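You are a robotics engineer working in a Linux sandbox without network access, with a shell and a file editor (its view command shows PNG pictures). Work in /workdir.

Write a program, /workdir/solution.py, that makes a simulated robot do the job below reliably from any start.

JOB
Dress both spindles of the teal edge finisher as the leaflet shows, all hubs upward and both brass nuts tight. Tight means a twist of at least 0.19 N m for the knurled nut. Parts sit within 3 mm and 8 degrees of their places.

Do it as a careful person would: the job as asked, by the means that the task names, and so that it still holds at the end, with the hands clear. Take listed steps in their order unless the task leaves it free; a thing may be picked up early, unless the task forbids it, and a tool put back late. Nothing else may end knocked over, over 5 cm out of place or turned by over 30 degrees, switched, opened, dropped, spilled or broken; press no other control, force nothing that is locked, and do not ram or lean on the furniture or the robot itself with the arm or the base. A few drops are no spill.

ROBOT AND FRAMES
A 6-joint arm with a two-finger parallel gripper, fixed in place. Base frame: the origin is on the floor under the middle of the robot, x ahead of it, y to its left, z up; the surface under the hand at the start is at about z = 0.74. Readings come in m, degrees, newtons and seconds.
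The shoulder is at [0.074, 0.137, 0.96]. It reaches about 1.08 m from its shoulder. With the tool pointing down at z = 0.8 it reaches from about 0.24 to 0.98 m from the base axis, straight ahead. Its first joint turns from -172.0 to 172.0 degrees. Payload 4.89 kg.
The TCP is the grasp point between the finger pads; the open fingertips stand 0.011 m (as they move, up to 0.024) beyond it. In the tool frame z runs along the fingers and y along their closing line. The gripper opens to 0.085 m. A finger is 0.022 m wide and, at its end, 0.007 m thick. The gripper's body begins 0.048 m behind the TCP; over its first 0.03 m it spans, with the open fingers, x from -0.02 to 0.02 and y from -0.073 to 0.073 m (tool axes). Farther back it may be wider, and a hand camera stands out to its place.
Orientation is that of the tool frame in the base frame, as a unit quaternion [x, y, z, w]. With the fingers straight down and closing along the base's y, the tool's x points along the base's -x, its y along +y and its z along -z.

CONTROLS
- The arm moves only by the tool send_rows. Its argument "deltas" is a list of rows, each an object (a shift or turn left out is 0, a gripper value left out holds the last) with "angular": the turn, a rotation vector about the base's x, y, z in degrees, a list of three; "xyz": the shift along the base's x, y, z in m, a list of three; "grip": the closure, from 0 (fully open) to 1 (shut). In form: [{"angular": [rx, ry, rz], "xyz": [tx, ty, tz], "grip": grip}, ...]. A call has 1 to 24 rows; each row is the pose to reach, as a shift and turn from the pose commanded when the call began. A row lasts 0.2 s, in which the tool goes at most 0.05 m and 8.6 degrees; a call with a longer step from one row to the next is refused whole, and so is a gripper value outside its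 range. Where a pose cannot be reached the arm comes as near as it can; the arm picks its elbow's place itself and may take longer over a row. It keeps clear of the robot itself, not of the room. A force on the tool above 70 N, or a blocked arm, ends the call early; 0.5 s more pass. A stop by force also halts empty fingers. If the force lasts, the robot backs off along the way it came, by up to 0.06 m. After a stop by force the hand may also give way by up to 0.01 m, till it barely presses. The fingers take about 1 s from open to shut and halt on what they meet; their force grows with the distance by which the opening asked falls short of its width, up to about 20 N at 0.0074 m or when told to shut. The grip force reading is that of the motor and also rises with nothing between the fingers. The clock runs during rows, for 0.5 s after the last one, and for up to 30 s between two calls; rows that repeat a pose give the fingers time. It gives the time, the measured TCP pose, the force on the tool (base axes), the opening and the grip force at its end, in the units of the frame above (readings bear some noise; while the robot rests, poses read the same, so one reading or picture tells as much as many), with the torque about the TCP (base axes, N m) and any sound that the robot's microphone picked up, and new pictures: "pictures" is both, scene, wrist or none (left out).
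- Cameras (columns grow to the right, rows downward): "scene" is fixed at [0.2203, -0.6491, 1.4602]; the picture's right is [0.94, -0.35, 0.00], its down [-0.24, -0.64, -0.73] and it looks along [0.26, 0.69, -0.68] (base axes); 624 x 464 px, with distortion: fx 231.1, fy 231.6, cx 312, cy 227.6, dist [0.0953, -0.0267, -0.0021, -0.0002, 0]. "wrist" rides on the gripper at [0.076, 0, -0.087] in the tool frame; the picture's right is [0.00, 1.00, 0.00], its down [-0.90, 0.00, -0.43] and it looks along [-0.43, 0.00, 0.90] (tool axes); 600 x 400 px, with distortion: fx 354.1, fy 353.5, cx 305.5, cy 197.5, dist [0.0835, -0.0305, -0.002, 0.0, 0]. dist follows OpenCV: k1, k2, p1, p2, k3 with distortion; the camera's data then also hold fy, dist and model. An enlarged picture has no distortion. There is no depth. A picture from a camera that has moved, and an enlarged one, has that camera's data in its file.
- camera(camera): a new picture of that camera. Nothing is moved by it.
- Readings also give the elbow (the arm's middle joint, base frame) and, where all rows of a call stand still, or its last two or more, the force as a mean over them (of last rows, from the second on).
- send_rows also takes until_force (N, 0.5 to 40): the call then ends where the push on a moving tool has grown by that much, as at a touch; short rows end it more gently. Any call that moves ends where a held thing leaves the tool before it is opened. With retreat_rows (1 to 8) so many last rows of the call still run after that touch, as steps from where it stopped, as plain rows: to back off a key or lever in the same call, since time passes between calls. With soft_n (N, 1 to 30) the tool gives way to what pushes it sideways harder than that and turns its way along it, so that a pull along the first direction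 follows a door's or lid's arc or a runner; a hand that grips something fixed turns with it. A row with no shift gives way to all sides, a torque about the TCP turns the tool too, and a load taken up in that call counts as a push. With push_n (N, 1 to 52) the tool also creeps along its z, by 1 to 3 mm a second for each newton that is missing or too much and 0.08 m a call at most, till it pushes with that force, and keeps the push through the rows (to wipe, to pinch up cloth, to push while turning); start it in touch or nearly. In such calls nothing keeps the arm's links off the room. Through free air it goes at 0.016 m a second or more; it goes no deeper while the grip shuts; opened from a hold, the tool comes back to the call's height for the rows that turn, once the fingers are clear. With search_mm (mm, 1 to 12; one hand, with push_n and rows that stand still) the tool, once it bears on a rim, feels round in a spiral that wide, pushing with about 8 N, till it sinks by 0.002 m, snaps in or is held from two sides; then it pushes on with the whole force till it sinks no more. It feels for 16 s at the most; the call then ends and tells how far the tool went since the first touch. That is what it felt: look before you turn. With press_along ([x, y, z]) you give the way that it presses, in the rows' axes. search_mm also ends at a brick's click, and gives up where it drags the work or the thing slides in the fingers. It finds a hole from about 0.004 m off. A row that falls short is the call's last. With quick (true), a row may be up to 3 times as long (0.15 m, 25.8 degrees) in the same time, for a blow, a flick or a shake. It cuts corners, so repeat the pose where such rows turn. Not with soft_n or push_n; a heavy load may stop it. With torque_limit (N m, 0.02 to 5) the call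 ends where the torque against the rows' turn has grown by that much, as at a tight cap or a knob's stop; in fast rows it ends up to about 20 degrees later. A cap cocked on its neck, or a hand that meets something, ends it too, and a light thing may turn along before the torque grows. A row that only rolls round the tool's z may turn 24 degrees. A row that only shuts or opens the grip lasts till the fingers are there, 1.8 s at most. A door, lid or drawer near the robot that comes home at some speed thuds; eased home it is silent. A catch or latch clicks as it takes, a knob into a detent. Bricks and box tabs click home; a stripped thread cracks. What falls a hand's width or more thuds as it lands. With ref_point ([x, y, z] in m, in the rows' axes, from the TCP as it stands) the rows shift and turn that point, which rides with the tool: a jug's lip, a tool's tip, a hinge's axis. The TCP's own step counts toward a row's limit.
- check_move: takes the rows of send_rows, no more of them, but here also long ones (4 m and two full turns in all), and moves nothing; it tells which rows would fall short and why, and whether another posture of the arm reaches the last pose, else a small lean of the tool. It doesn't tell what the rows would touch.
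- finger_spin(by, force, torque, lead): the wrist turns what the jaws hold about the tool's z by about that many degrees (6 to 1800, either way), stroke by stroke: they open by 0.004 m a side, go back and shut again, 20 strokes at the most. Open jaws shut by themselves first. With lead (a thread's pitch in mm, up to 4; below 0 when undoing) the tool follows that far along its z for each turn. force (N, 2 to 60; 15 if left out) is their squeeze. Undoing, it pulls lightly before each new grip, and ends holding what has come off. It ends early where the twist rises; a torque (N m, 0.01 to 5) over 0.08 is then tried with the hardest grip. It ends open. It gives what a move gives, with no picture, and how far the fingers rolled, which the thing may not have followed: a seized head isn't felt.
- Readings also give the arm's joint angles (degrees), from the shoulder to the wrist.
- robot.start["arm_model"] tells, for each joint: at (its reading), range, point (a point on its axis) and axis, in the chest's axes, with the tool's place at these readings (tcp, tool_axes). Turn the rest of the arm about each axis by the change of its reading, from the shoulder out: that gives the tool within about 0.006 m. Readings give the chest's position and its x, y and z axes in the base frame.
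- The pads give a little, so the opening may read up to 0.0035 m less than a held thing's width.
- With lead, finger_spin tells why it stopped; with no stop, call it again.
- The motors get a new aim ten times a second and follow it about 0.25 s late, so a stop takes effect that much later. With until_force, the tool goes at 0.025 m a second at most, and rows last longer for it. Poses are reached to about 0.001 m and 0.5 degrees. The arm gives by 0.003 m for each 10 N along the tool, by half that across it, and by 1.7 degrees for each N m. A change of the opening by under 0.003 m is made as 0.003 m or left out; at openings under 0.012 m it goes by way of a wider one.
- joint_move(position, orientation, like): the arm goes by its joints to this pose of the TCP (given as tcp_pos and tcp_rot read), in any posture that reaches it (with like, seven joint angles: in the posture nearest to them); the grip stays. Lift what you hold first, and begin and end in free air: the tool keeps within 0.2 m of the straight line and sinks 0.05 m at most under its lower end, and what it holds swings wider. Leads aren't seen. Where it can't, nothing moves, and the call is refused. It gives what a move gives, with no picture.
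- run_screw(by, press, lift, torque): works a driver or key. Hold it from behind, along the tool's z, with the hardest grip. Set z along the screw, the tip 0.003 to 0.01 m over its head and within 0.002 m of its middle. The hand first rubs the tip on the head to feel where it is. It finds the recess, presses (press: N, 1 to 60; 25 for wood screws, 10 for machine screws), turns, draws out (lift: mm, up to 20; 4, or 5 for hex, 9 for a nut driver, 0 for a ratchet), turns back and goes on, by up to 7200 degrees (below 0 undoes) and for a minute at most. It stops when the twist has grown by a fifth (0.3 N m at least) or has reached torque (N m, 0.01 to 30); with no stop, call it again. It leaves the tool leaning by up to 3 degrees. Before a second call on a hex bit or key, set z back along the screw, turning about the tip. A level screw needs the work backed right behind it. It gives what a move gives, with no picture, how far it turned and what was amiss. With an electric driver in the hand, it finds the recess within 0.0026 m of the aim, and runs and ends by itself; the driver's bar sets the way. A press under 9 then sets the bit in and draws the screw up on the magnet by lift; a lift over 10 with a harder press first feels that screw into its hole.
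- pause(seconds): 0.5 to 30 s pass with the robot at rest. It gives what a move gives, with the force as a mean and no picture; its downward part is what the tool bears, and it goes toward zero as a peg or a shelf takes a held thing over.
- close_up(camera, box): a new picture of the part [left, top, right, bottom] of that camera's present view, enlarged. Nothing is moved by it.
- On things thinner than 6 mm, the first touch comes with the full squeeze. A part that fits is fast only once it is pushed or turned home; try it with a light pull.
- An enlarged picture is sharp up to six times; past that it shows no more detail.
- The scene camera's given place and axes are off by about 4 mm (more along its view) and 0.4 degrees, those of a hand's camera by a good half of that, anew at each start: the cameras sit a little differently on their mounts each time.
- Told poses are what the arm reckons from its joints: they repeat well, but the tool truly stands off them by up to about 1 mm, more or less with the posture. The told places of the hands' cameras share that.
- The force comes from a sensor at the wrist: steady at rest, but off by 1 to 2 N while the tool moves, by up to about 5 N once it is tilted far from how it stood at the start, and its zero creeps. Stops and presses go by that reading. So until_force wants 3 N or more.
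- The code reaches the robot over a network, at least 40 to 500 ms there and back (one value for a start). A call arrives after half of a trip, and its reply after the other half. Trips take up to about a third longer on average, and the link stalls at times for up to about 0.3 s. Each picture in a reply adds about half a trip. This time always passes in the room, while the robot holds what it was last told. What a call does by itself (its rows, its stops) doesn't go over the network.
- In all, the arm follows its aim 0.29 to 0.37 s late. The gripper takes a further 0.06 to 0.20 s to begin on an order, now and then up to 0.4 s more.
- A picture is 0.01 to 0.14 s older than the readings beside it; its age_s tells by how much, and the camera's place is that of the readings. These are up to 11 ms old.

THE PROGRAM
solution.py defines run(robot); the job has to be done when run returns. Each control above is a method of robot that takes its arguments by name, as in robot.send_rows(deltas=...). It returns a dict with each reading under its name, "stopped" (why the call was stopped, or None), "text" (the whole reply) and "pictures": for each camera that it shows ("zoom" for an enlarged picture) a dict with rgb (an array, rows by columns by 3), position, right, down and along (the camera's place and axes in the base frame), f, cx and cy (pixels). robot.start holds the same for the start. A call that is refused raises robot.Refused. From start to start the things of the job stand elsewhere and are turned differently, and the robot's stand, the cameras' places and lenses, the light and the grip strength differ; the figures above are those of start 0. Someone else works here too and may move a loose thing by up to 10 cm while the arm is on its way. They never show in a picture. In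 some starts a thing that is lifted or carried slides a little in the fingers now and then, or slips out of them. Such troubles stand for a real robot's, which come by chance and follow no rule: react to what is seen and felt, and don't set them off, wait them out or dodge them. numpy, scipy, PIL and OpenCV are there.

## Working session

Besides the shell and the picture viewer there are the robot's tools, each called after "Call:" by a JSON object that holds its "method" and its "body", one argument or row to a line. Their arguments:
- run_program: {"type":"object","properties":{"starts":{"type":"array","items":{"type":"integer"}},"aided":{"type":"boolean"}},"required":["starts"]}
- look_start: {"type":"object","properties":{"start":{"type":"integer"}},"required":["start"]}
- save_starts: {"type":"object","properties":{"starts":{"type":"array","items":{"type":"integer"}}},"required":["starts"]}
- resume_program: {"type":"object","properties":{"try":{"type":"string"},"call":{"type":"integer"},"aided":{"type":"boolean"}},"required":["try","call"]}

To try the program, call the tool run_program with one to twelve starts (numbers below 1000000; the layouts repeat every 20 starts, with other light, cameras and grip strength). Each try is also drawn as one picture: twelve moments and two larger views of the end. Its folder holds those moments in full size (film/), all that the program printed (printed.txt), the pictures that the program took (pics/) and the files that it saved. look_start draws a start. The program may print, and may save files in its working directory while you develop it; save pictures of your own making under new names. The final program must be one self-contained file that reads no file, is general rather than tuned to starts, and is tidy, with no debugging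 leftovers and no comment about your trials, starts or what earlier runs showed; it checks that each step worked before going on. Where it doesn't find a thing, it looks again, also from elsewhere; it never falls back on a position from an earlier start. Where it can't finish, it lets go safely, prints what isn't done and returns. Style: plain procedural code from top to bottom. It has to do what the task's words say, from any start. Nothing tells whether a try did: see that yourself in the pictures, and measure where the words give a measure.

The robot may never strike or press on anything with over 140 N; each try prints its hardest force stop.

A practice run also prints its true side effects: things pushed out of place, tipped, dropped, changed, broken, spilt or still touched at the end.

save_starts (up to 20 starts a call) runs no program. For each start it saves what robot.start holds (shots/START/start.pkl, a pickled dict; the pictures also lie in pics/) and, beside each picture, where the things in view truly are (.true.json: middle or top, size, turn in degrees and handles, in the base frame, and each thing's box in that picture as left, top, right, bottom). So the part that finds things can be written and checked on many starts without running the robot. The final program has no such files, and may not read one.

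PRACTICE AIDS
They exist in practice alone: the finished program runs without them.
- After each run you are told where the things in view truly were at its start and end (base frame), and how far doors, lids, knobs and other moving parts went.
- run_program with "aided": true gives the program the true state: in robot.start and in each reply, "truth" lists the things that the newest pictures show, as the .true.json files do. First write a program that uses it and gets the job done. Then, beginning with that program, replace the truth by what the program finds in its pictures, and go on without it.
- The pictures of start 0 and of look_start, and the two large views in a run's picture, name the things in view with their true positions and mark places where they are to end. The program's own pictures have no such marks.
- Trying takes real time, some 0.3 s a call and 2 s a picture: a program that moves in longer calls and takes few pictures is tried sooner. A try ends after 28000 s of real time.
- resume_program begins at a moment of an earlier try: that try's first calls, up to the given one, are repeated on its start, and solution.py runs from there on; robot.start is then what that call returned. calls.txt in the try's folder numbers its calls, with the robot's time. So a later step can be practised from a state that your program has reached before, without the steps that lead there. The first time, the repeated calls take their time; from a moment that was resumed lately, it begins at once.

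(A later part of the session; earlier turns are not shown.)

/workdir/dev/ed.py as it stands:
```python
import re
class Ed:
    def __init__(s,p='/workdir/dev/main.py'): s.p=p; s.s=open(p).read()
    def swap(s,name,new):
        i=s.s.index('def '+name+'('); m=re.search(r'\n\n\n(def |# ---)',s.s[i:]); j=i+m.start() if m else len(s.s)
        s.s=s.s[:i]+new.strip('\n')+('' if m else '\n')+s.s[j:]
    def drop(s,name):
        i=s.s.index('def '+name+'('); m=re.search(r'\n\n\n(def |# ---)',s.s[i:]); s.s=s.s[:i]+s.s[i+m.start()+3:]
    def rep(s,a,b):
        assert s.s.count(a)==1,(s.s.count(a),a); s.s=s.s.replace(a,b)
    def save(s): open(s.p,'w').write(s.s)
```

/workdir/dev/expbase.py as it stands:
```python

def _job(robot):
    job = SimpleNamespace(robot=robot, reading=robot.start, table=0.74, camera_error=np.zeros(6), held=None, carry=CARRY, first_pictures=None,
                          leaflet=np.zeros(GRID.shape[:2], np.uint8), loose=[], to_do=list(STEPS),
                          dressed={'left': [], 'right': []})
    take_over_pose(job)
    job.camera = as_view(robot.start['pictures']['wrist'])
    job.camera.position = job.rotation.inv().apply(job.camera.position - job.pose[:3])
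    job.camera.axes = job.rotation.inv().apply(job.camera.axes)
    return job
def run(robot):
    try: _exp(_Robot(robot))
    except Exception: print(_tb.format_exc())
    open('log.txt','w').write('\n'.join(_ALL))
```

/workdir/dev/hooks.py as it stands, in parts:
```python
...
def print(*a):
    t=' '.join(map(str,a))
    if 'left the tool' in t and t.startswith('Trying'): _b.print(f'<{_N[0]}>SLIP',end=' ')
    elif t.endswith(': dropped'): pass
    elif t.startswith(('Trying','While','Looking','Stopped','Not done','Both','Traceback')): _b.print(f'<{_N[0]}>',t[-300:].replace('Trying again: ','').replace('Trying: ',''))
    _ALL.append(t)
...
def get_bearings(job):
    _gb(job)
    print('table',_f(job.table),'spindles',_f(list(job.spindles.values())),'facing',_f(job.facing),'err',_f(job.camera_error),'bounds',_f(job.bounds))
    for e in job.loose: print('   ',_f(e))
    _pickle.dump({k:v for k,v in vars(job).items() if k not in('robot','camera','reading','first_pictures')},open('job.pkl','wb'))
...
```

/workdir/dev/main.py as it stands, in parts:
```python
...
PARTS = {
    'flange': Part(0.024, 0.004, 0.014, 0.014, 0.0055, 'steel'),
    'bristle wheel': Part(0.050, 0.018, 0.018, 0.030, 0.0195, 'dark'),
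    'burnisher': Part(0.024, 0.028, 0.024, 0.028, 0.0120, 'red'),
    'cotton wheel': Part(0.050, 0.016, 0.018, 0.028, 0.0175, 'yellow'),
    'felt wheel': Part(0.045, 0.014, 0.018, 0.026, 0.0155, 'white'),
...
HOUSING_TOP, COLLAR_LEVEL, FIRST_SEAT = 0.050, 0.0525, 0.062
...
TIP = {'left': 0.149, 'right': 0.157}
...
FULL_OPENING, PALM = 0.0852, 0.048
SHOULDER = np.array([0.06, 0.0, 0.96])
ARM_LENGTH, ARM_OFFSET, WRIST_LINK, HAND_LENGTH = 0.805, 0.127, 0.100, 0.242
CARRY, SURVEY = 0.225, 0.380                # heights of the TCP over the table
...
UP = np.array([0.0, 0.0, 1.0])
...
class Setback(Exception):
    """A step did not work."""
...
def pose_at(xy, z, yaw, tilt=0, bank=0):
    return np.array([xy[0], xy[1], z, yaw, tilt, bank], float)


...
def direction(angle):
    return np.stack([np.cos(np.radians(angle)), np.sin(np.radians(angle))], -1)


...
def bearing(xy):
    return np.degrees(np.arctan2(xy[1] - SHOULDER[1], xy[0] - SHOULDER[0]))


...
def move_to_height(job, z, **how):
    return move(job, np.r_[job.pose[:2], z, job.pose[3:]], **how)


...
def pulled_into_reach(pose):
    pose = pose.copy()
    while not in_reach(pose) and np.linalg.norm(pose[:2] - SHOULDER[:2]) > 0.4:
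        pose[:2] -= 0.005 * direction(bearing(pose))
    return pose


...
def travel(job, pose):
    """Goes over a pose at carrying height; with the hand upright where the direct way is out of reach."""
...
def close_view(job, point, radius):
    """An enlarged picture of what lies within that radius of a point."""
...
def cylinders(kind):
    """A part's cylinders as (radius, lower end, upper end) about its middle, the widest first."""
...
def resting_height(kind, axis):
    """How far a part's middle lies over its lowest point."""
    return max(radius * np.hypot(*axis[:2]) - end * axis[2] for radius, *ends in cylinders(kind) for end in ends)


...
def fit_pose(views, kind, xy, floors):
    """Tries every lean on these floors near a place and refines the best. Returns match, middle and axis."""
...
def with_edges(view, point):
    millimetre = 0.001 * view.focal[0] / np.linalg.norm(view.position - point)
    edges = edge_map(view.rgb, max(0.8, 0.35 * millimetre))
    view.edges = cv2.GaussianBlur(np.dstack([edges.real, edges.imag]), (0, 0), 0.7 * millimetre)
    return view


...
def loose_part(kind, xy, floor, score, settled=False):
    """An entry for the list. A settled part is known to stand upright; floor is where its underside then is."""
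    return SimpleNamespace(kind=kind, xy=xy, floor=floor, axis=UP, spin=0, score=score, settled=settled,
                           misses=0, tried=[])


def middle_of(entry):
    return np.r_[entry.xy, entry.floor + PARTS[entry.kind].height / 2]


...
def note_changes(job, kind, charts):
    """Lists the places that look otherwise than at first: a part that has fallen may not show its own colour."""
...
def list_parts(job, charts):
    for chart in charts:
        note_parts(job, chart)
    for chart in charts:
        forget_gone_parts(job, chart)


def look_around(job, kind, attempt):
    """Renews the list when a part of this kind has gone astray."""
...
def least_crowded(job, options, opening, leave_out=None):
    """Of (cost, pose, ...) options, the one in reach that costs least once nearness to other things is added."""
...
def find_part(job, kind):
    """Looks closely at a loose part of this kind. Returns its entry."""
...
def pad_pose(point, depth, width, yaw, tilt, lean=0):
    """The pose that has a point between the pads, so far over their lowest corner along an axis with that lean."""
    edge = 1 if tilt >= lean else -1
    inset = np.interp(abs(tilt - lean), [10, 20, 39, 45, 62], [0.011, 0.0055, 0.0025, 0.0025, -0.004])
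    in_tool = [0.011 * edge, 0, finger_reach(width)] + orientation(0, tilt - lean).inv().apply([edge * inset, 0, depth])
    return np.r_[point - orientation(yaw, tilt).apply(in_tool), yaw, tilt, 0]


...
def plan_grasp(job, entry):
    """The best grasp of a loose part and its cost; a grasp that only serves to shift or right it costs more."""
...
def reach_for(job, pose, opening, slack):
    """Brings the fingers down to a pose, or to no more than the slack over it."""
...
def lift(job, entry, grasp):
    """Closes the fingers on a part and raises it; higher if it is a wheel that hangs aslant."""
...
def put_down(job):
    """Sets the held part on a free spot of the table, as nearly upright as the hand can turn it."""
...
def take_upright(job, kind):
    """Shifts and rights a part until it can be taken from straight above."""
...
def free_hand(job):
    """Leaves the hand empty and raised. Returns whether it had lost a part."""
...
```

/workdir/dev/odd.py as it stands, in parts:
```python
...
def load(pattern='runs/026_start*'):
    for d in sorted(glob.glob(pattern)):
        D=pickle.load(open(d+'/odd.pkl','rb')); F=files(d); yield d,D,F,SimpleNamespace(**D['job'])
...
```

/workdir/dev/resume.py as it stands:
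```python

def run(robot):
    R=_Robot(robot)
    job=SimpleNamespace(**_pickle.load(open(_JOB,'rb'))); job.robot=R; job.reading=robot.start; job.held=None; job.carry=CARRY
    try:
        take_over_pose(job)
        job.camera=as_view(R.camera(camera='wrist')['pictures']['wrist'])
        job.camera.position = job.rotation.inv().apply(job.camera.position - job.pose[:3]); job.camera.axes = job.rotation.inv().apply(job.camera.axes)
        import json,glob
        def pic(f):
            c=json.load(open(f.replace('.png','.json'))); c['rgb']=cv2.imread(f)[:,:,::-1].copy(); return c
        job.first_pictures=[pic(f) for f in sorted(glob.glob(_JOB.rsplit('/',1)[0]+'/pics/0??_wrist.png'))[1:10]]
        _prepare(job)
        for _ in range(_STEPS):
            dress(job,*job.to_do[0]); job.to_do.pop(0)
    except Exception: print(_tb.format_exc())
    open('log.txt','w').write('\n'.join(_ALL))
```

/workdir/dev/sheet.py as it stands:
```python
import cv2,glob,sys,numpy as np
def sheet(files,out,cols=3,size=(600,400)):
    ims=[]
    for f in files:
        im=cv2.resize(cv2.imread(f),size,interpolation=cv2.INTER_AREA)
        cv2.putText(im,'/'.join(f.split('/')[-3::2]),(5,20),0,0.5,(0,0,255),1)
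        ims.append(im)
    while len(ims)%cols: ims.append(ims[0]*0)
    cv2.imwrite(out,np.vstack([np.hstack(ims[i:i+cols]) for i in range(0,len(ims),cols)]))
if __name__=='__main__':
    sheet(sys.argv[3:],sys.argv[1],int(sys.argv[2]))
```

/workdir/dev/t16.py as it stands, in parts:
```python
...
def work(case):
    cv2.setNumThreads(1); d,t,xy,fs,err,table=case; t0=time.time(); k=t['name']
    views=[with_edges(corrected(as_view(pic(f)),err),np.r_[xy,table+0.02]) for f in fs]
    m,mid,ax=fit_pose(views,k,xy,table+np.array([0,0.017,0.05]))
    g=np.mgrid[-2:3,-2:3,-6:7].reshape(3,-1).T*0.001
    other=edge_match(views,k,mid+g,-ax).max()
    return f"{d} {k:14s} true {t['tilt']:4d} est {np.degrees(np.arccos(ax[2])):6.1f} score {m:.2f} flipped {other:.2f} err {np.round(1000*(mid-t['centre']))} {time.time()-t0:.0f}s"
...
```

View /workdir/dev/leaf.png

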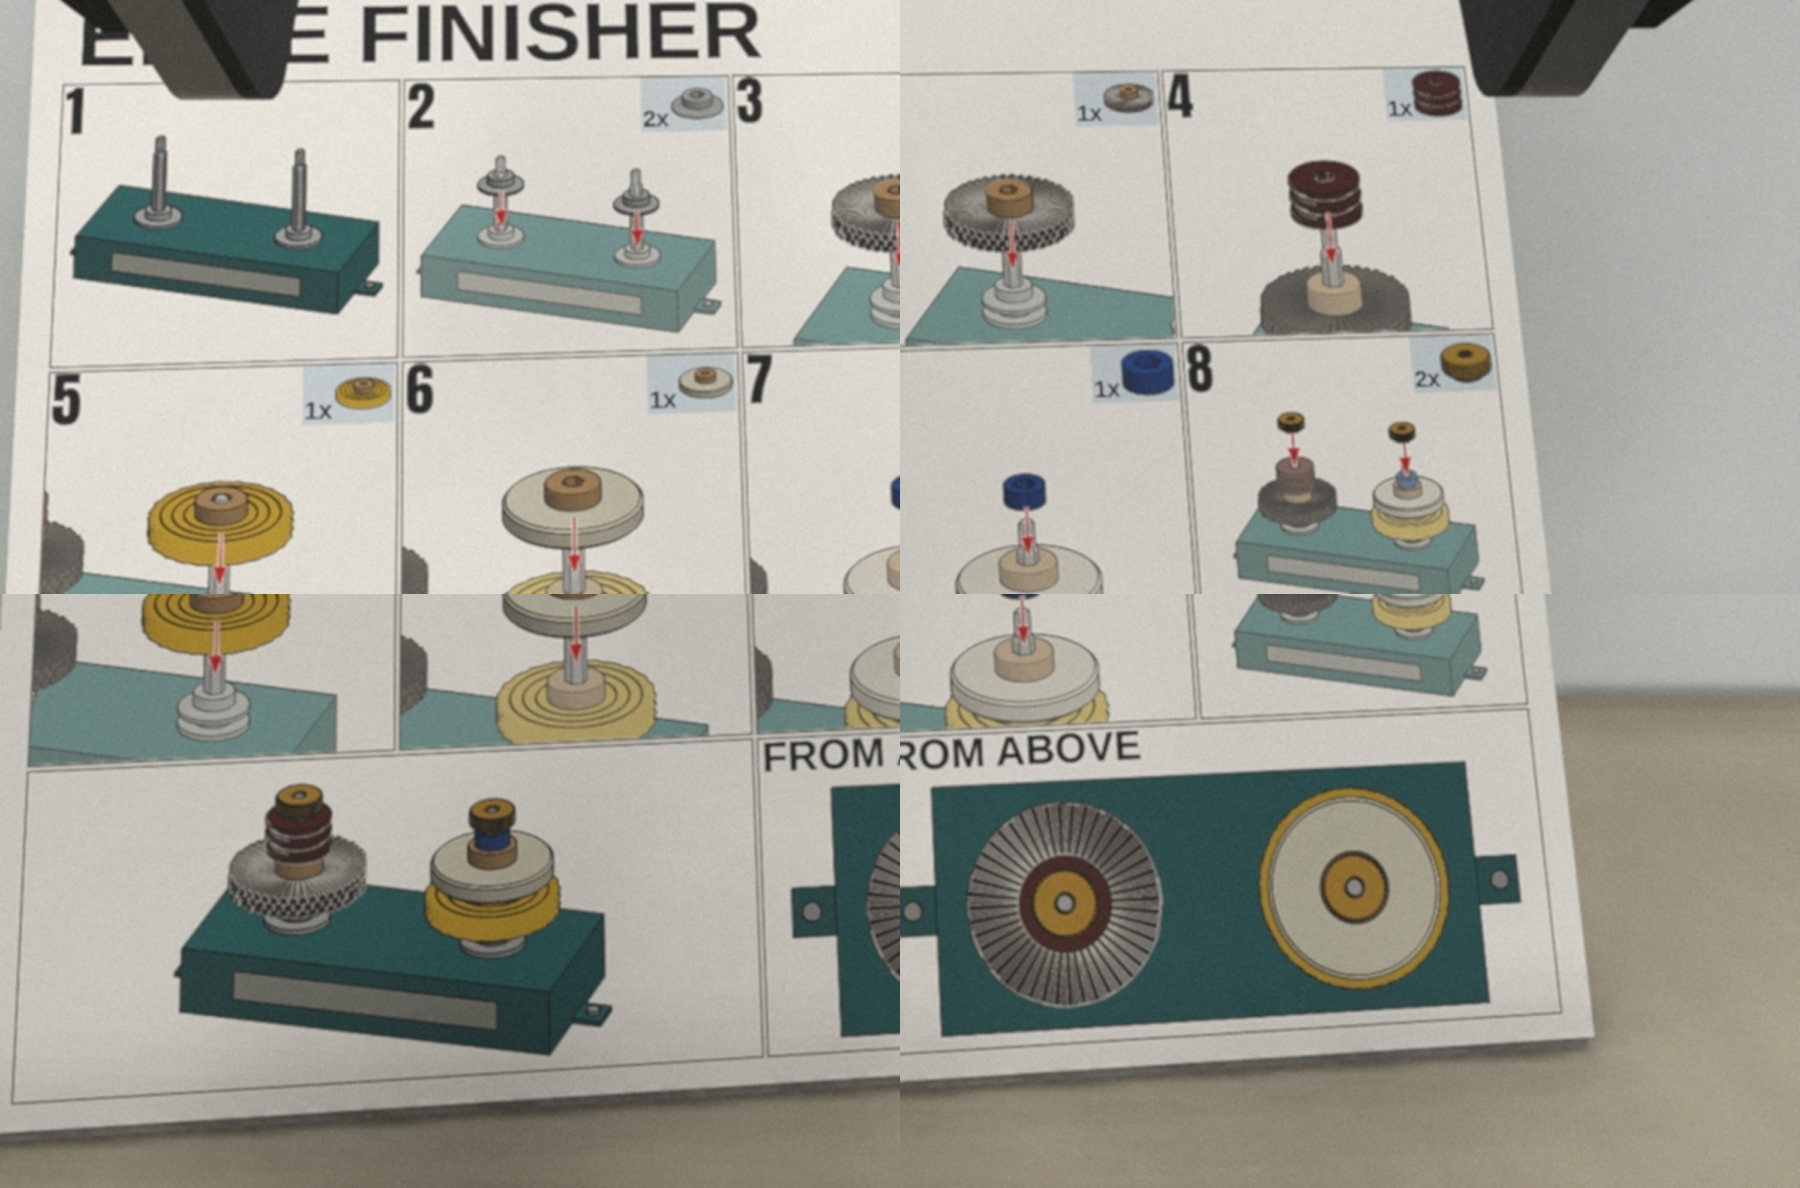

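```bash
cd /workdir && sed -n 292,320p runs/030_start206/log.txt | cut -c1-200; cat dev/pics.py; python3 - <<'E'
import json,glob
for s in range(20):
    for f in glob.glob(f'shots/{s}/pics/*scene*.true.json'):
        T=json.load(open(f)); T=T if isinstance(T,list) else T.get('things',T)
        print(s,[(t['name'][:9],t.get('tilt')) for t in T if 'burn' in t['name'] or 'spacer' in t['name']], end='; ')
E
```

```text
  [388] t=774.5 p=[0.7721, -0.2936, 0.9638] F=[0.1, 1.0, -0.8] T=[-0.14, 0.0, 0.0] w=0.048 g=21.8  
  [389] t=775.6 p=[0.7721, -0.2936, 0.9639] F=[0.1, 1.0, -0.2] T=[-0.12, 0.01, 0.01] w=0.0608 g=0.0  
  [391] t=779.5 p=[0.7721, -0.2936, 0.9639] F=[-0.1, 1.0, -0.2] T=[-0.12, 0.0, 0.0] w=0.0851 g=0.0  
Trying: DROPPED burnisher edge (0.773, -0.333, 0.756, 175)
Trying again: dropped
  [394] t=781.5 p=[0.7721, -0.2936, 0.9639] F=[-0.2, 1.1, -0.4] T=[-0.15, -0.03, -0.01] w=0.0851 g=0.0  
  [396] t=784.5 p=[0.7368, -0.0729, 0.9641] F=[0.2, 0.6, -0.3] T=[-0.06, 0.02, 0.0] w=0.0851 g=0.1  
  [397] truth [('steel flange', [0.767, -0.075, 0.809], -31.0, 0), ('bristle wheel', [0.767, -0.076, 0.831], -30.0, 0), ('grooved burnisher', [0.773, -0.333, 0.756], -111.0, 175), ('steel flange', [0.
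  [397] best_outline () -> ([0.767, -0.0754, 0.9012, 0.0, 0.0, 0.0], 0.1381)
  [397] height_on_spindle (burnisher, left) -> None
  [398] t=786.0 p=[0.7368, -0.0729, 0.9642] F=[0.3, 0.7, -0.4] T=[-0.07, 0.03, 0.0] w=0.0851 g=0.0  
  [419] t=825.1 p=[0.7744, -0.3391, 0.9641] F=[0.2, 0.9, -0.1] T=[-0.1, 0.05, 0.01] w=0.0851 g=0.1  
  [422] truth [('steel flange', [0.767, -0.075, 0.809], -31.0, 0), ('bristle wheel', [0.767, -0.076, 0.831], -30.0, 0), ('grooved burnisher', [0.773, -0.333, 0.756], -111.0, 175), ('steel flange', [0.
  [424] truth [('steel flange', [0.767, -0.075, 0.809], -31.0, 0), ('bristle wheel', [0.767, -0.076, 0.831], -30.0, 0), ('grooved burnisher', [0.773, -0.333, 0.756], -111.0, 175), ('steel flange', [0.
  [426] truth [('steel flange', [0.767, -0.075, 0.809], -31.0, 0), ('bristle wheel', [0.767, -0.076, 0.831], -30.0, 0), ('grooved burnisher', [0.773, -0.333, 0.756], -111.0, 175), ('steel flange', [0.
  [426] fit_pose (burnisher) -> (0.6233, [0.7722, -0.3335, 0.7544], [0.0099, -0.0785, 0.9969])
  [426] measure_fallen () -> True
  [426] find_part (burnisher) -> {kind=burnisher, xy=[0.7722, -0.3335], floor=0.7404, axis=[0.0, 0.0, 1.0], spin=0, score=0.8618, settled=False, misses=0}
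  [426] plan_grasp () -> (11.0000, ([0.7722, -0.3335, 0.7741, 84.9099, 0.0, 0.0], 0.0480, 0.0600, 0.0080, [0.0, 0.0], (0.0000, 0), True))
  [428] t=846.7 p=[0.7723, -0.3334, 0.9641] F=[0.1, -0.3, 0.5] T=[0.06, 0.0, 0.0] w=0.0605 g=0.1  
  [429] t=852.2 p=[0.7724, -0.334, 0.847] F=[0.1, 0.4, 0.3] T=[-0.04, 0.01, 0.02] w=0.0605 g=0.1  
  [430] t=856.1 p=[0.7724, -0.3338, 0.7738] F=[-0.2, -0.1, 0.4] T=[0.02, -0.06, 0.03] w=0.0605 g=0.1  
  [431] truth [('steel flange', [0.767, -0.075, 0.809], -31.0, 0), ('bristle wheel', [0.767, -0.076, 0.831], -30.0, 0), ('grooved burnisher', [0.773, -0.333, 0.756], -111.0, 175), ('steel flange', [0.
  [431] fit_outline () -> ([0.7724, -0.3347, 0.7684, 0.0, 0.0, -20.2022], 0.8148)
  [431] measure_flat () -> True
  [433] t=859.3 p=[0.7728, -0.3345, 0.774] F=[-0.1, 0.3, 0.2] T=[-0.03, -0.03, 0.01] w=0.048 g=21.8  
  [436] truth [('steel flange', [0.767, -0.075, 0.809], -31.0, 0), ('bristle wheel', [0.767, -0.076, 0.831], -30.0, 0), ('grooved burnisher', [0.768, -0.076, 0.945], 145.0, 175), ('steel flange', [0.7
  [436] best_outline () -> ([0.7663, -0.0764, 0.9579, -14.9844, -8.0, 10.0], 0.9549)
  [436] fit_outline () -> ([0.7669, -0.0766, 0.9571, -14.9844, -5.1577, 9.9918], 1.0000)
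import glob,sys
def files(d):
    calls=[l.split() for l in open(d+'/calls.txt')]
    out={}
    for name,suffix in (('close_up','zoom'),('camera','wrist')):
        fs=sorted((f for f in glob.glob(f'{d}/pics/*_{suffix}.png') if not f.endswith('000_wrist.png')),key=lambda f:int(f.split('/')[-1].split('_')[0]))
        ns=[int(c[0]) for c in calls if c[-1]==name]
        out.update(zip(ns[len(ns)-len(fs):],fs))
    return out
if __name__=='__main__':
    F=files(glob.glob('runs/'+sys.argv[1]+'*')[0] if not sys.argv[1].startswith('runs') else sys.argv[1]); print(*[F[int(n)] for n in sys.argv[2:]])
0 [('grooved b', 0), ('spacer', 0)]; 1 [('grooved b', 0), ('spacer', 0)]; 2 [('grooved b', 0), ('spacer', 0)]; 3 [('grooved b', 0), ('spacer', 0)]; 4 [('grooved b', 0), ('spacer', 0)]; 5 [('grooved b', 0), ('spacer', 0)]; 6 [('grooved b', 0), ('spacer', 0)]; 7 [('grooved b', 0), ('spacer', 0)]; 8 [('grooved b', 0), ('spacer', 0)]; 9 [('grooved b', 0), ('spacer', 0)]; 10 [('grooved b', 0), ('spacer', 0)]; 11 [('grooved b', 0), ('spacer', 0)]; 12 [('grooved b', 0), ('spacer', 0)]; 13 [('grooved b', 0), ('spacer', 0)]; 14 [('grooved b', 0), ('spacer', 0)]; 15 [('grooved b', 0), ('spacer', 0)]; 16 [('grooved b', 0), ('spacer', 0)]; 17 [('grooved b', 0), ('spacer', 0)]; 18 [('grooved b', 0), ('spacer', 0)]; 19 [('grooved b', 0), ('spacer', 0)]; 
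```

```bash
cd /workdir && python3 dev/sheet.py dev/a.png 3 $(python3 dev/pics.py runs/030_start206 422 424 426 431 436 397)
```

```text
(no output)
```

View /workdir/dev/a.png

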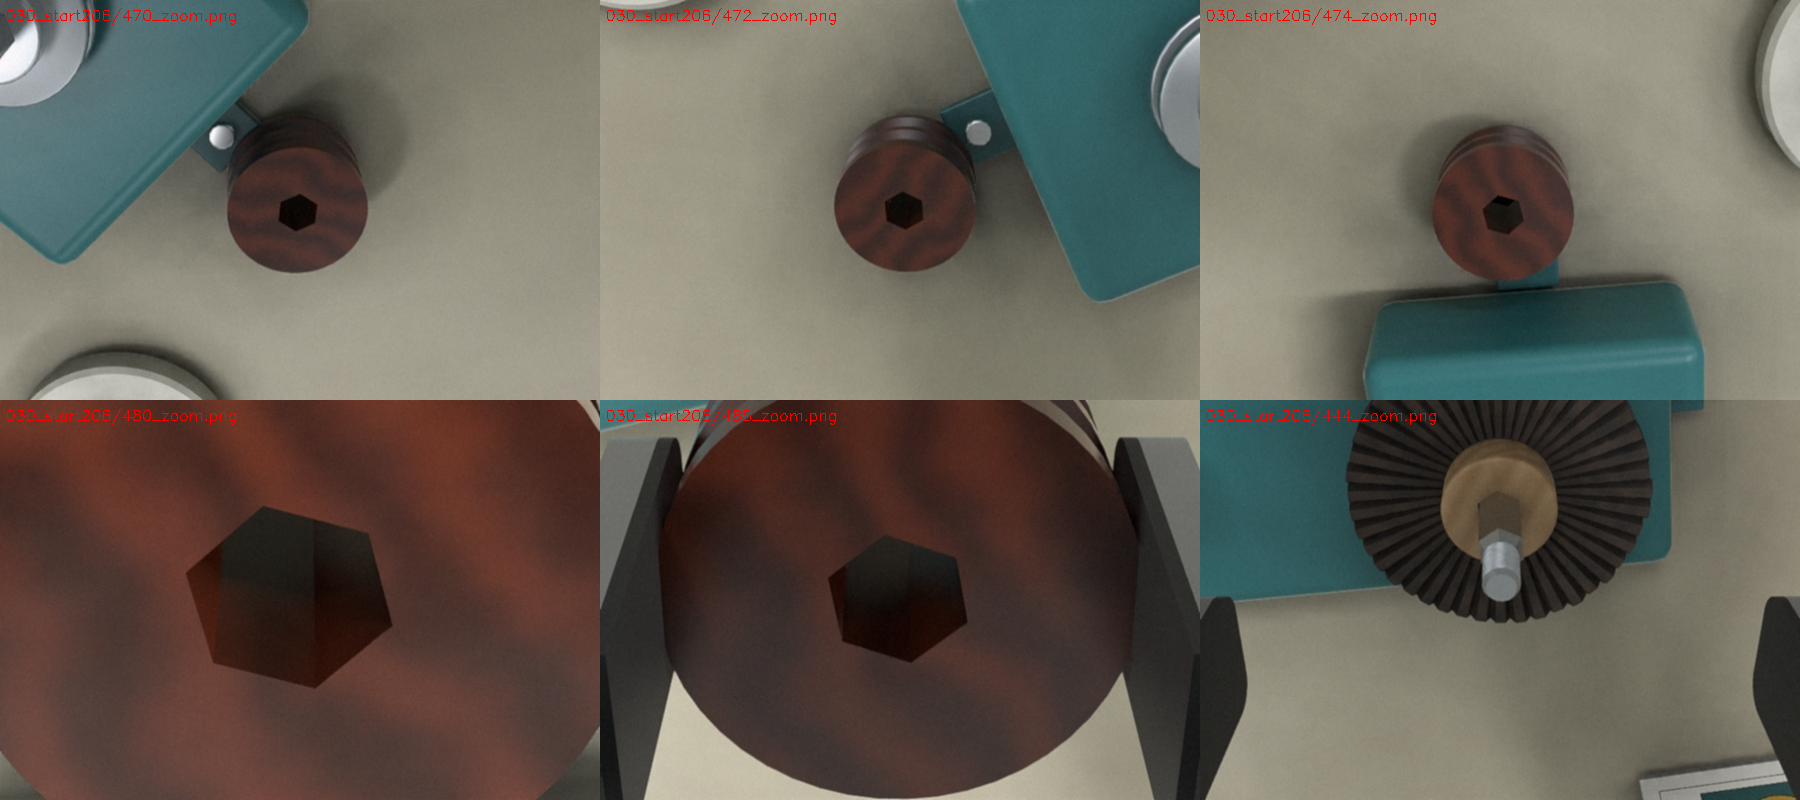

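```bash
cd /workdir && grep -n -o -E "^  \[[0-9]+\] truth.*'grooved burnisher', \[[^]]*\], -?[0-9.]+, (8[5-9]|9[0-5])\)" runs/*/log.txt | sed -E 's/truth.*(.grooved)/\1/' | awk -F: '{c[$1]++; if (c[$1]<=4) print}' | head -40
```

```text
runs/022_start210/log.txt:130:  [158] 'grooved burnisher', [0.689, 0.28, 0.764], -153.0, 90)
runs/022_start210/log.txt:132:  [162] 'grooved burnisher', [0.689, 0.28, 0.764], -153.0, 90)
runs/022_start210/log.txt:140:  [174] 'grooved burnisher', [0.689, 0.28, 0.764], -153.0, 90)
runs/022_start210/log.txt:148:  [179] 'grooved burnisher', [0.689, 0.28, 0.764], -153.0, 90)
runs/027_start204/log.txt:154:  [189] 'grooved burnisher', [-1.763, 0.059, 0.024], -166.0, 90)
runs/027_start204/log.txt:162:  [194] 'grooved burnisher', [-1.961, 0.008, 0.024], 14.0, 90)
runs/027_start204/log.txt:171:  [208] 'grooved burnisher', [-1.961, 0.008, 0.024], 14.0, 90)
runs/027_start204/log.txt:172:  [210] 'grooved burnisher', [-1.961, 0.008, 0.024], 14.0, 90)
runs/027_start212/log.txt:172:  [222] 'grooved burnisher', [0.524, -0.038, 0.764], -92.0, 90)
runs/027_start212/log.txt:173:  [224] 'grooved burnisher', [0.524, -0.038, 0.764], -92.0, 90)
runs/027_start212/log.txt:174:  [226] 'grooved burnisher', [0.524, -0.038, 0.764], -92.0, 90)
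runs/027_start212/log.txt:176:  [230] 'grooved burnisher', [0.524, -0.038, 0.764], -92.0, 90)
```

```bash
cd /workdir && python3 dev/sheet.py dev/a.png 3 $(python3 dev/pics.py runs/027_start212 222 224 226) $(python3 dev/pics.py runs/022_start210 162 174 179)
```

```text
(no output)
```

View /workdir/dev/a.png

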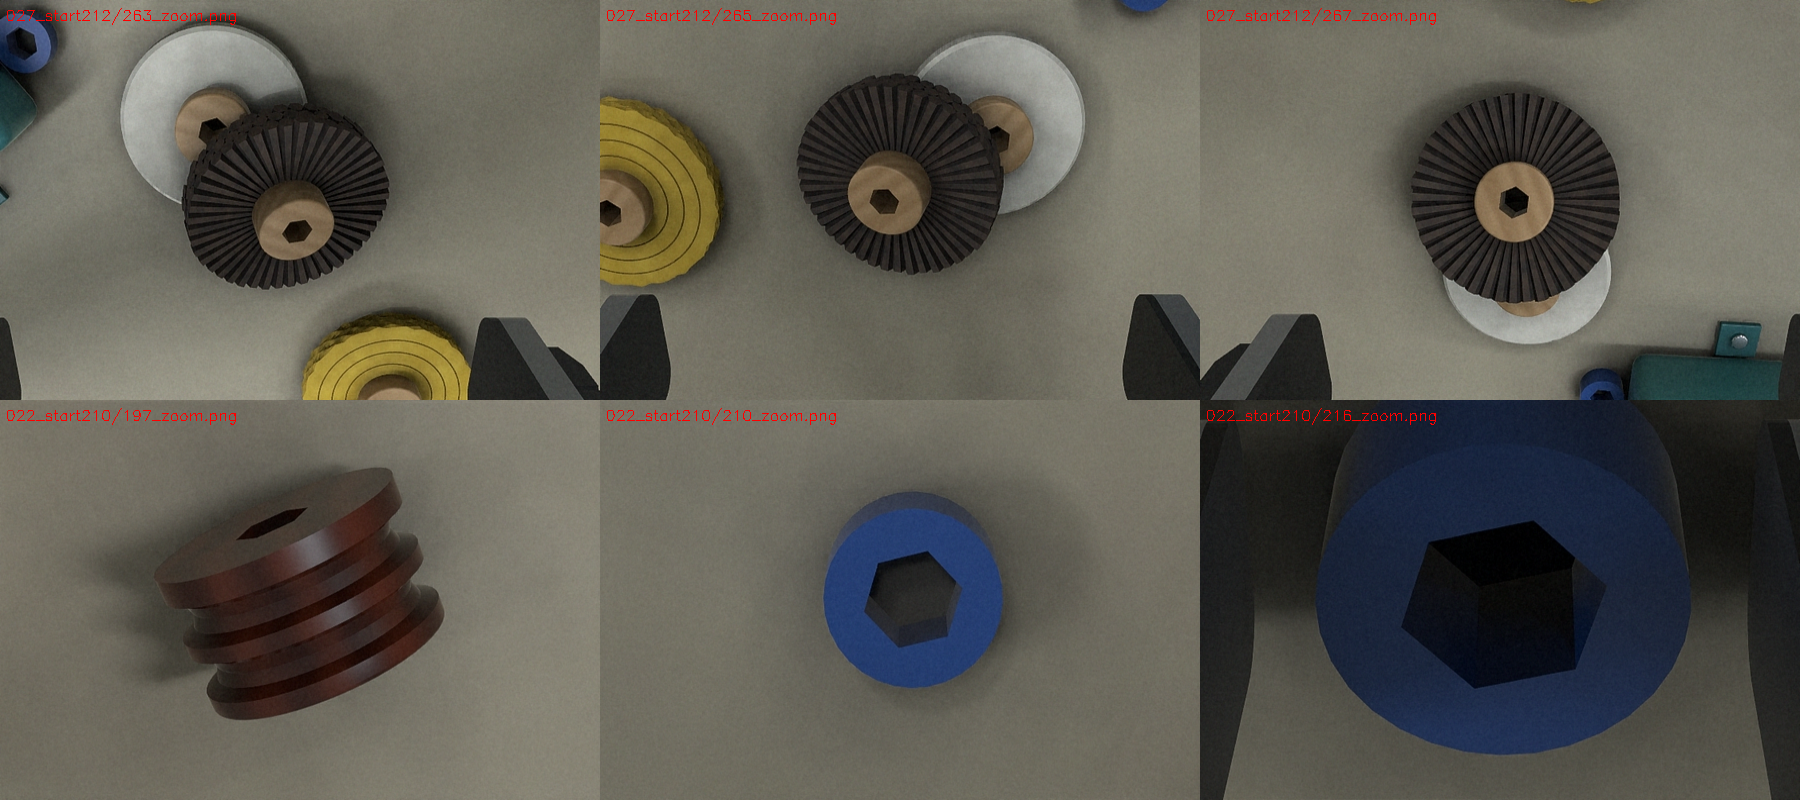

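```bash
cd /workdir && cp dev/main.py dev/main_v4.py && python3 - <<'E'
import sys; sys.path.insert(0,'dev')
from ed import Ed
e=Ed()
e.rep('''    """A step did not work."""
''','''    """A step did not work."""


class Missing(Setback):
    """A whole search did not turn up a part."""
''')
e.rep("raise Setback(f'no {kind} is to be seen')","raise Missing(f'no {kind} is to be seen')")
e.rep('''    part, spindle, height = PARTS[kind], job.spindles[side], None
    for _ in range(15):
''','''    part, spindle, height, searches = PARTS[kind], job.spindles[side], None, 0
    for _ in range(15):
''')
e.rep('''            lost = free_hand(job)
        height''','''            searches += isinstance(setback, Missing)
            lost = free_hand(job)
        height''')
e.rep('''        if height is None and (lost or done):
            look_around(job, kind, 0)
''','''        if height is None and searches == 2:
            break
        if height is None and (lost or done):
            look_around(job, kind, 0)
''')
e.rep('''        note_changes(job, kind, charts)
        list_parts(job, charts)
''','''        note_changes(job, kind, charts)
        list_parts(job, charts)
        job.loose += [loose_part(kind, xy, job.table + TIP[side], 0.4) for side, xy in job.spindles.items()]
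''')
e.rep('''    """Renews the list when a part of this kind has gone astray."""''','''    """Renews the list when a part of this kind has gone astray; it may also hang on a spindle's tip."""''')
e.rep('''            cost += sum(penalty for layer, penalty in margins if (layer[under] > points[:, 2]).any())
''','''            cost += sum(penalty for layer, penalty in margins if (layer[under] > points[:, 2]).any())
            cost += 40 * np.hypot(*pose[4:]) * max(ARM_FOLDED - np.linalg.norm(joint[:2] - SHOULDER[:2]), 0)
''')
e.rep('''ARM_LENGTH, ARM_OFFSET, WRIST_LINK, HAND_LENGTH = 0.805, 0.127, 0.100, 0.242
''','''ARM_LENGTH, ARM_FOLDED, ARM_OFFSET, WRIST_LINK, HAND_LENGTH = 0.805, 0.280, 0.127, 0.100, 0.242
''')
e.rep('''CARRY, SURVEY = 0.225, 0.380                # heights of the TCP over the table''','''CARRY, HIGH, SURVEY = 0.225, 0.295, 0.380   # heights of the TCP over the table''')
e.rep("job.carry = CARRY + 0.07 * ('wheel' in entry.kind and entry.axis[2] < 0.9)","job.carry = HIGH if 'wheel' in entry.kind and entry.axis[2] < 0.9 else CARRY")
e.rep("move_to_height(job, job.table + CARRY + 0.05)","move_to_height(job, job.table + HIGH)")
e.swap('measure_fallen','''
def measure_fallen(job, entry):
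    """Looks at a listed part from three sides and renews its entry, however it lies. Returns whether it is there."""
    part, point, views = PARTS[entry.kind], np.r_[entry.xy, entry.floor + 0.02], []
    for turn in np.array([-110, 0, 110]) + [-35, 0, 35][entry.misses % 3]:
        yaws = bearing(entry.xy) + turn * np.array([1, 0.75, 0.5, 0])
        _, pose = least_crowded(job, [
            (40 * rank, pulled_into_reach(pose_at(entry.xy - 0.06 * direction(yaw), job.table + job.carry, yaw)))
            for rank, yaw in enumerate(yaws)], FULL_OPENING)
        travel(job, pose)
        views.append(with_edges(close_view(job, point, part.radius + 0.045), point))
    others = [other.xy for other in job.loose if other.kind != entry.kind and other.score > 0.7]
    if on_tip(job, entry):
        floors = entry.floor - np.arange(0, part.radius + 0.005, 0.005)
    else:
        floors, others = job.table + np.array([0, 0.017, HOUSING_TOP]), [*others, *job.spindles.values()]
    match, middle, axis = fit_pose(views, entry.kind, entry.xy, floors)
    if match < 0.28 or any(np.linalg.norm(xy - middle[:2]) < 0.015 for xy in others):
        return False
    if axis[2] < 0 and len(cylinders(entry.kind)) == 1:
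        axis = -axis
    entry.xy, entry.axis = middle[:2], axis if np.hypot(*axis[:2]) > 0.09 else np.sign(axis[2]) * UP
    entry.floor = max(middle[2], job.table + resting_height(entry.kind, entry.axis)) - part.height / 2
    return True
''')
e.rep('''def note_parts(job, chart):''','''def on_tip(job, entry):
    return entry.floor > job.table + 0.12


def note_parts(job, chart):''')
e.rep('''        travel(job, pulled_into_reach(pose_at(entry.xy, job.table + CARRY, bearing(entry.xy))))
''','''        job.carry = HIGH if on_tip(job, entry) else CARRY
        travel(job, pulled_into_reach(pose_at(entry.xy, job.table + job.carry, bearing(entry.xy))))
''')
e.save()
E
(cat dev/main.py dev/hooks.py dev/resume.py; printf "_JOB='/workdir/runs/030_start206/job_577.pkl'; _STEPS=1\ndef _prepare(job): look_around(job,'felt wheel',0)\n") > solution.py; python3 -c "import ast;ast.parse(open('solution.py').read())"; sed -n 596,604p runs/030_start206/calls.txt
```

```text
596 1177.1 s camera
597 1178.2 s pause
598 1179.1 s send_rows
599 1180.2 s send_rows
600 1181.1 s send_rows
601 1181.2 s close_up
602 1182.4 s send_rows
603 1184.1 s send_rows
604 1187.0 s send_rows
```

Call:
{"method": "resume_program", "body": {
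  "try": "030_start206",
  "call": 602,
  "aided": true
}}

```text
start 206: the program ran to its end; ended at 1471 s after 115 calls; force stops 0; side effects: none; picture: runs/031_start206/film.png
truly, at the start (base frame, m): steel flange middle [0.643, -0.081, 0.747], turned -24.0 degrees; bristle wheel middle [0.865, 0.101, 0.755], turned 28.0 degrees; grooved burnisher middle [0.702, 0.121, 0.754], turned 145.0 degrees; steel flange middle [0.983, -0.216, 0.747], turned 140.0 degrees; cotton wheel middle [0.705, -0.518, 0.754], turned 160.0 degrees; felt wheel middle [0.637, -0.367, 0.753], turned 71.0 degrees; spacer middle [0.594, -0.211, 0.746], turned 38.0 degrees; knurled nut middle [0.833, 0.263, 0.748], turned -146.0 degrees; knurled nut middle [0.53, -0.388, 0.748], turned -62.0 degrees
truly, at the end (base frame, m): bristle wheel middle [0.767, -0.076, 0.831], turned -30.0 degrees; grooved burnisher middle [0.767, -0.076, 0.86], turned 150.0 degrees; cotton wheel middle [0.767, -0.225, 0.83], turned -90.0 degrees; felt wheel middle [0.767, -0.225, 0.857], turned 150.0 degrees; spacer middle [0.594, -0.211, 0.746], turned 38.0 degrees; knurled nut middle [0.833, 0.263, 0.748], turned -146.0 degrees; knurled nut middle [0.53, -0.388, 0.748], turned -62.0 degrees
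<79> the felt wheel is not between the fingers
```

```bash
cd /workdir && grep -v truth runs/031_start206/log.txt | cut -c1-230
```

```text
  [2] t=1183.5 p=[0.7382, -0.2169, 0.9638] F=[0.0, 0.5, 0.3] T=[-0.03, -0.02, -0.01] w=0.0851 g=0.1  
===== felt wheel right t 1210.0 call 21
  [21] plan_grasp () -> (0.0000, ([0.5934, -0.2123, 0.7649, -21.7033, 0.0, 0.0], 0.0260, 0.0380, 0.0055, [0.0, 0.0], (0.0000, 0), True))
  [23] t=1222.6 p=[0.8533, -0.214, 0.9643] F=[-0.1, 1.0, -0.1] T=[-0.11, -0.04, -0.02] w=0.0851 g=0.0  
  [30] fit_pose (felt wheel) -> (0.0682, [0.8754, -0.2026, 0.7677], [-0.0191, -0.538, -0.8427])
  [30] measure_fallen () -> False
  [32] t=1248.0 p=[0.8404, -0.1201, 0.964] F=[0.3, 0.4, 0.3] T=[-0.01, 0.01, -0.01] w=0.0851 g=0.0  
  [39] fit_pose (felt wheel) -> (0.0958, [0.8151, -0.1001, 0.8259], [0.4309, -0.4944, -0.7549])
  [39] measure_fallen () -> False
  [41] t=1274.6 p=[0.7666, -0.0761, 1.0344] F=[0.2, 0.3, 0.2] T=[-0.01, 0.0, -0.02] w=0.0851 g=0.1  
  [48] fit_pose (felt wheel) -> (0.1940, [0.7767, -0.0577, 0.8589], [-0.0192, 0.0025, -0.9998])
  [48] measure_fallen () -> False
  [50] t=1313.0 p=[0.7665, -0.2255, 1.0346] F=[0.1, 0.9, 0.1] T=[-0.1, 0.02, 0.01] w=0.0851 g=0.1  
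  [57] fit_pose (felt wheel) -> (0.4813, [0.7681, -0.2358, 0.8993], [0.1145, -0.7655, 0.6332])
  [57] measure_fallen () -> True
  [57] find_part (felt wheel) -> {kind=felt wheel, xy=[0.7681, -0.2358], floor=0.8863, axis=[0.1145, -0.7655, 0.6332], spin=0, score=0.4000, settled=False, misses=0}
  [57] plan_grasp () -> (119.0936, ([0.7698, -0.2509, 0.924, -83.4166, -10.0, 0.0], 0.0360, 0.0480, 0.0055, [0.0, 0.0], (40.6992, 0), True))
  [60] t=1353.4 p=[0.7696, -0.2513, 1.0345] F=[-0.1, 0.4, 0.8] T=[-0.03, -0.01, -0.03] w=0.0483 g=0.0  
  [61] t=1358.9 p=[0.7698, -0.2513, 0.9242] F=[0.0, 0.8, 1.2] T=[-0.1, 0.0, -0.02] w=0.0483 g=0.1  
  [63] t=1361.6 p=[0.7699, -0.2514, 0.9245] F=[0.7, 0.6, 2.0] T=[-0.13, 0.02, -0.03] w=0.0358 g=22.2  
  [64] free_spots () -> ([0.598, -0.086], [0.6, -0.004], [0.66, -0.39], [0.61, 0.076], [0.736, -0.418])
  [67] t=1375.6 p=[0.5887, -0.0843, 0.7807] F=[0.3, -0.2, 2.2] T=[0.08, -0.03, 0.04] w=0.0358 g=21.7  
  [68] t=1376.7 p=[0.5883, -0.0846, 0.7798] F=[-0.8, 0.2, 1.1] T=[-0.05, 0.04, 0.02] w=0.0358 g=22.4 stopped in row 3: TOUCH 
  [69] t=1378.0 p=[0.5884, -0.0846, 0.7798] F=[-0.5, 0.1, 0.7] T=[0.01, 0.07, 0.06] w=0.0486 g=0.1  
  [72] t=1384.1 p=[0.5975, -0.0857, 0.9644] F=[-0.4, 0.4, 0.3] T=[-0.03, -0.06, 0.01] w=0.0851 g=0.1  
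  [74] fit_outline () -> ([0.5968, -0.0864, 0.7652, 0.0, 0.0, 6.0876], 1.0000)
  [74] measure_flat () -> True
  [74] find_part (felt wheel) -> {kind=felt wheel, xy=[0.5968, -0.0864], floor=0.7392, axis=[0.0, 0.0, 1.0], spin=6.0876, score=2.0000, settled=True, misses=0}
  [74] plan_grasp () -> (0.0000, ([0.5968, -0.0864, 0.7782, -9.146, 0.0, 0.0], 0.0360, 0.0480, 0.0055, [0.0, 0.0], (0.0000, 0), True))
  [76] t=1387.9 p=[0.5968, -0.0863, 0.9645] F=[-0.5, 0.3, 0.0] T=[-0.03, -0.07, 0.01] w=0.0483 g=0.1  
  [77] t=1393.4 p=[0.5972, -0.0863, 0.8471] F=[-0.3, 0.5, 0.9] T=[-0.05, -0.05, 0.01] w=0.0483 g=0.0  
  [78] t=1397.1 p=[0.5964, -0.0866, 0.7782] F=[0.0, 0.3, 0.9] T=[-0.02, -0.02, -0.01] w=0.0483 g=0.1  
  [79] fit_outline () -> ([0.5921, -0.0836, 0.7652, 0.0, 0.0, -10.172], 0.4259)
  [79] measure_flat () -> False
Trying again: the felt wheel is not between the fingers
  [81] t=1399.6 p=[0.5964, -0.0866, 0.7783] F=[-0.2, 0.4, 1.0] T=[-0.03, -0.04, 0.0] w=0.0611 g=0.1  
  [84] t=1405.3 p=[0.7376, -0.2168, 0.964] F=[-0.4, 1.1, 0.1] T=[-0.13, -0.06, -0.01] w=0.0851 g=0.2  
  [85] best_outline () -> ([0.7661, -0.2257, 0.8682, 0.0, 0.0, 0.0], 0.1054)
  [85] height_on_spindle (felt wheel, right) -> None
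  [85] plan_grasp () -> (0.0000, ([0.5935, -0.2109, 0.7649, -21.5698, 0.0, 0.0], 0.0260, 0.0380, 0.0055, [0.0, 0.0], (0.0000, 0), True))
  [87] t=1409.0 p=[0.5964, -0.0866, 0.964] F=[0.5, 0.7, 0.4] T=[-0.06, 0.06, 0.01] w=0.0851 g=0.1  
  [90] t=1411.9 p=[0.5338, -0.127, 0.9638] F=[0.4, 0.5, 0.4] T=[-0.05, 0.06, -0.01] w=0.0851 g=0.0  
  [97] fit_pose (felt wheel) -> (0.7282, [0.5332, -0.1252, 0.7509], [-0.007, -0.0068, 1.0])
  [97] measure_fallen () -> True
  [97] find_part (felt wheel) -> {kind=felt wheel, xy=[0.5332, -0.1252], floor=0.7392, axis=[0.0, 0.0, 1.0], spin=0, score=0.9124, settled=False, misses=0}
  [97] plan_grasp () -> (0.0000, ([0.5332, -0.1252, 0.7782, -14.8187, 0.0, 0.0], 0.0360, 0.0480, 0.0055, [0.0, 0.0], (0.0000, 0), True))
  [99] t=1439.5 p=[0.533, -0.125, 0.9645] F=[-0.1, 0.5, 0.6] T=[-0.05, -0.03, -0.01] w=0.0483 g=0.0  
  [100] t=1445.0 p=[0.5333, -0.1252, 0.8471] F=[0.1, 0.6, 1.1] T=[-0.06, 0.0, -0.01] w=0.0483 g=0.0  
  [101] t=1448.7 p=[0.5335, -0.1252, 0.7779] F=[0.0, 0.9, 1.1] T=[-0.1, 0.0, 0.01] w=0.0483 g=0.0  
  [102] fit_outline () -> ([0.5331, -0.1256, 0.7652, 0.0, 0.0, 10.1791], 1.0000)
  [102] measure_flat () -> True
  [104] t=1451.2 p=[0.5327, -0.1254, 0.778] F=[-0.2, 1.0, 1.1] T=[-0.11, -0.02, 0.0] w=0.0355 g=22.4  
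  [107] best_outline () -> ([0.7672, -0.226, 0.9512, -25.0942, 0.0, 26.0], 0.9818)
  [107] fit_outline () -> ([0.7675, -0.2261, 0.9509, -25.0942, 0.2044, 25.006], 1.0000)
  [107] measure_held () -> [0.7675, -0.2261, 0.9509, -25.0942, 0.2044, 25.006]
  [109] t=1463.0 p=[0.7659, -0.2254, 0.8928] F=[0.0, 0.8, 1.0] T=[-0.08, -0.01, 0.02] w=0.0355 g=21.6  
  [110] t=1465.0 p=[0.766, -0.2253, 0.8819] F=[-1.5, 1.7, 6.2] T=[-0.08, -0.01, 0.01] w=0.0355 g=21.7  
  [111] t=1466.7 p=[0.766, -0.2253, 0.8819] F=[-0.1, 1.0, 0.4] T=[-0.11, -0.02, 0.01] w=0.0493 g=0.0  
  [114] t=1471.2 p=[0.7379, -0.2162, 0.9642] F=[-0.1, 0.3, 0.4] T=[-0.01, -0.02, -0.01] w=0.0851 g=0.1  
  [115] best_outline () -> ([0.7663, -0.2258, 0.8682, 0.0, 0.0, 0.0], 0.6258)
  [115] height_on_spindle (felt wheel, right) -> 0.8422
```

```bash
cd /workdir && cat > dev/exp12.py <<'E'

def _exp(robot):
    job=_job(robot); get_bearings(job)
    for kind,axis in [('nut',-UP),('nut',-UP),('spacer',None),('burnisher',None)]:
        try:
            e=find_part(job,kind); e.axis=axis if axis is not None else np.r_[direction(bearing(e.xy)+30),0]
            cost,g=plan_grasp(job,e)
            if axis is None:
                g=g._replace(pose=pad_pose(middle_of(e),PARTS[kind].height/2-0.002,2*PARTS[kind].radius,g.pose[3],g.pose[4]),level=False)
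            reach_for(job,g.pose,g.opening,g.slack); lift(job,e,g)
            if axis is None: job.held.middle=job.held.middle
            put_down(job); print('Trying: turned',kind)
            take_upright(job,kind); put_down(job); job.loose[-1].score=0.6; print('Trying: righted',kind)
        except Setback as s:
            print('Trying again:',s); free_hand(job)
E
cat dev/main.py dev/hooks.py dev/expbase.py dev/exp12.py > solution.py; python3 -c "import ast;ast.parse(open('solution.py').read())"
```

```text
(no output)
```

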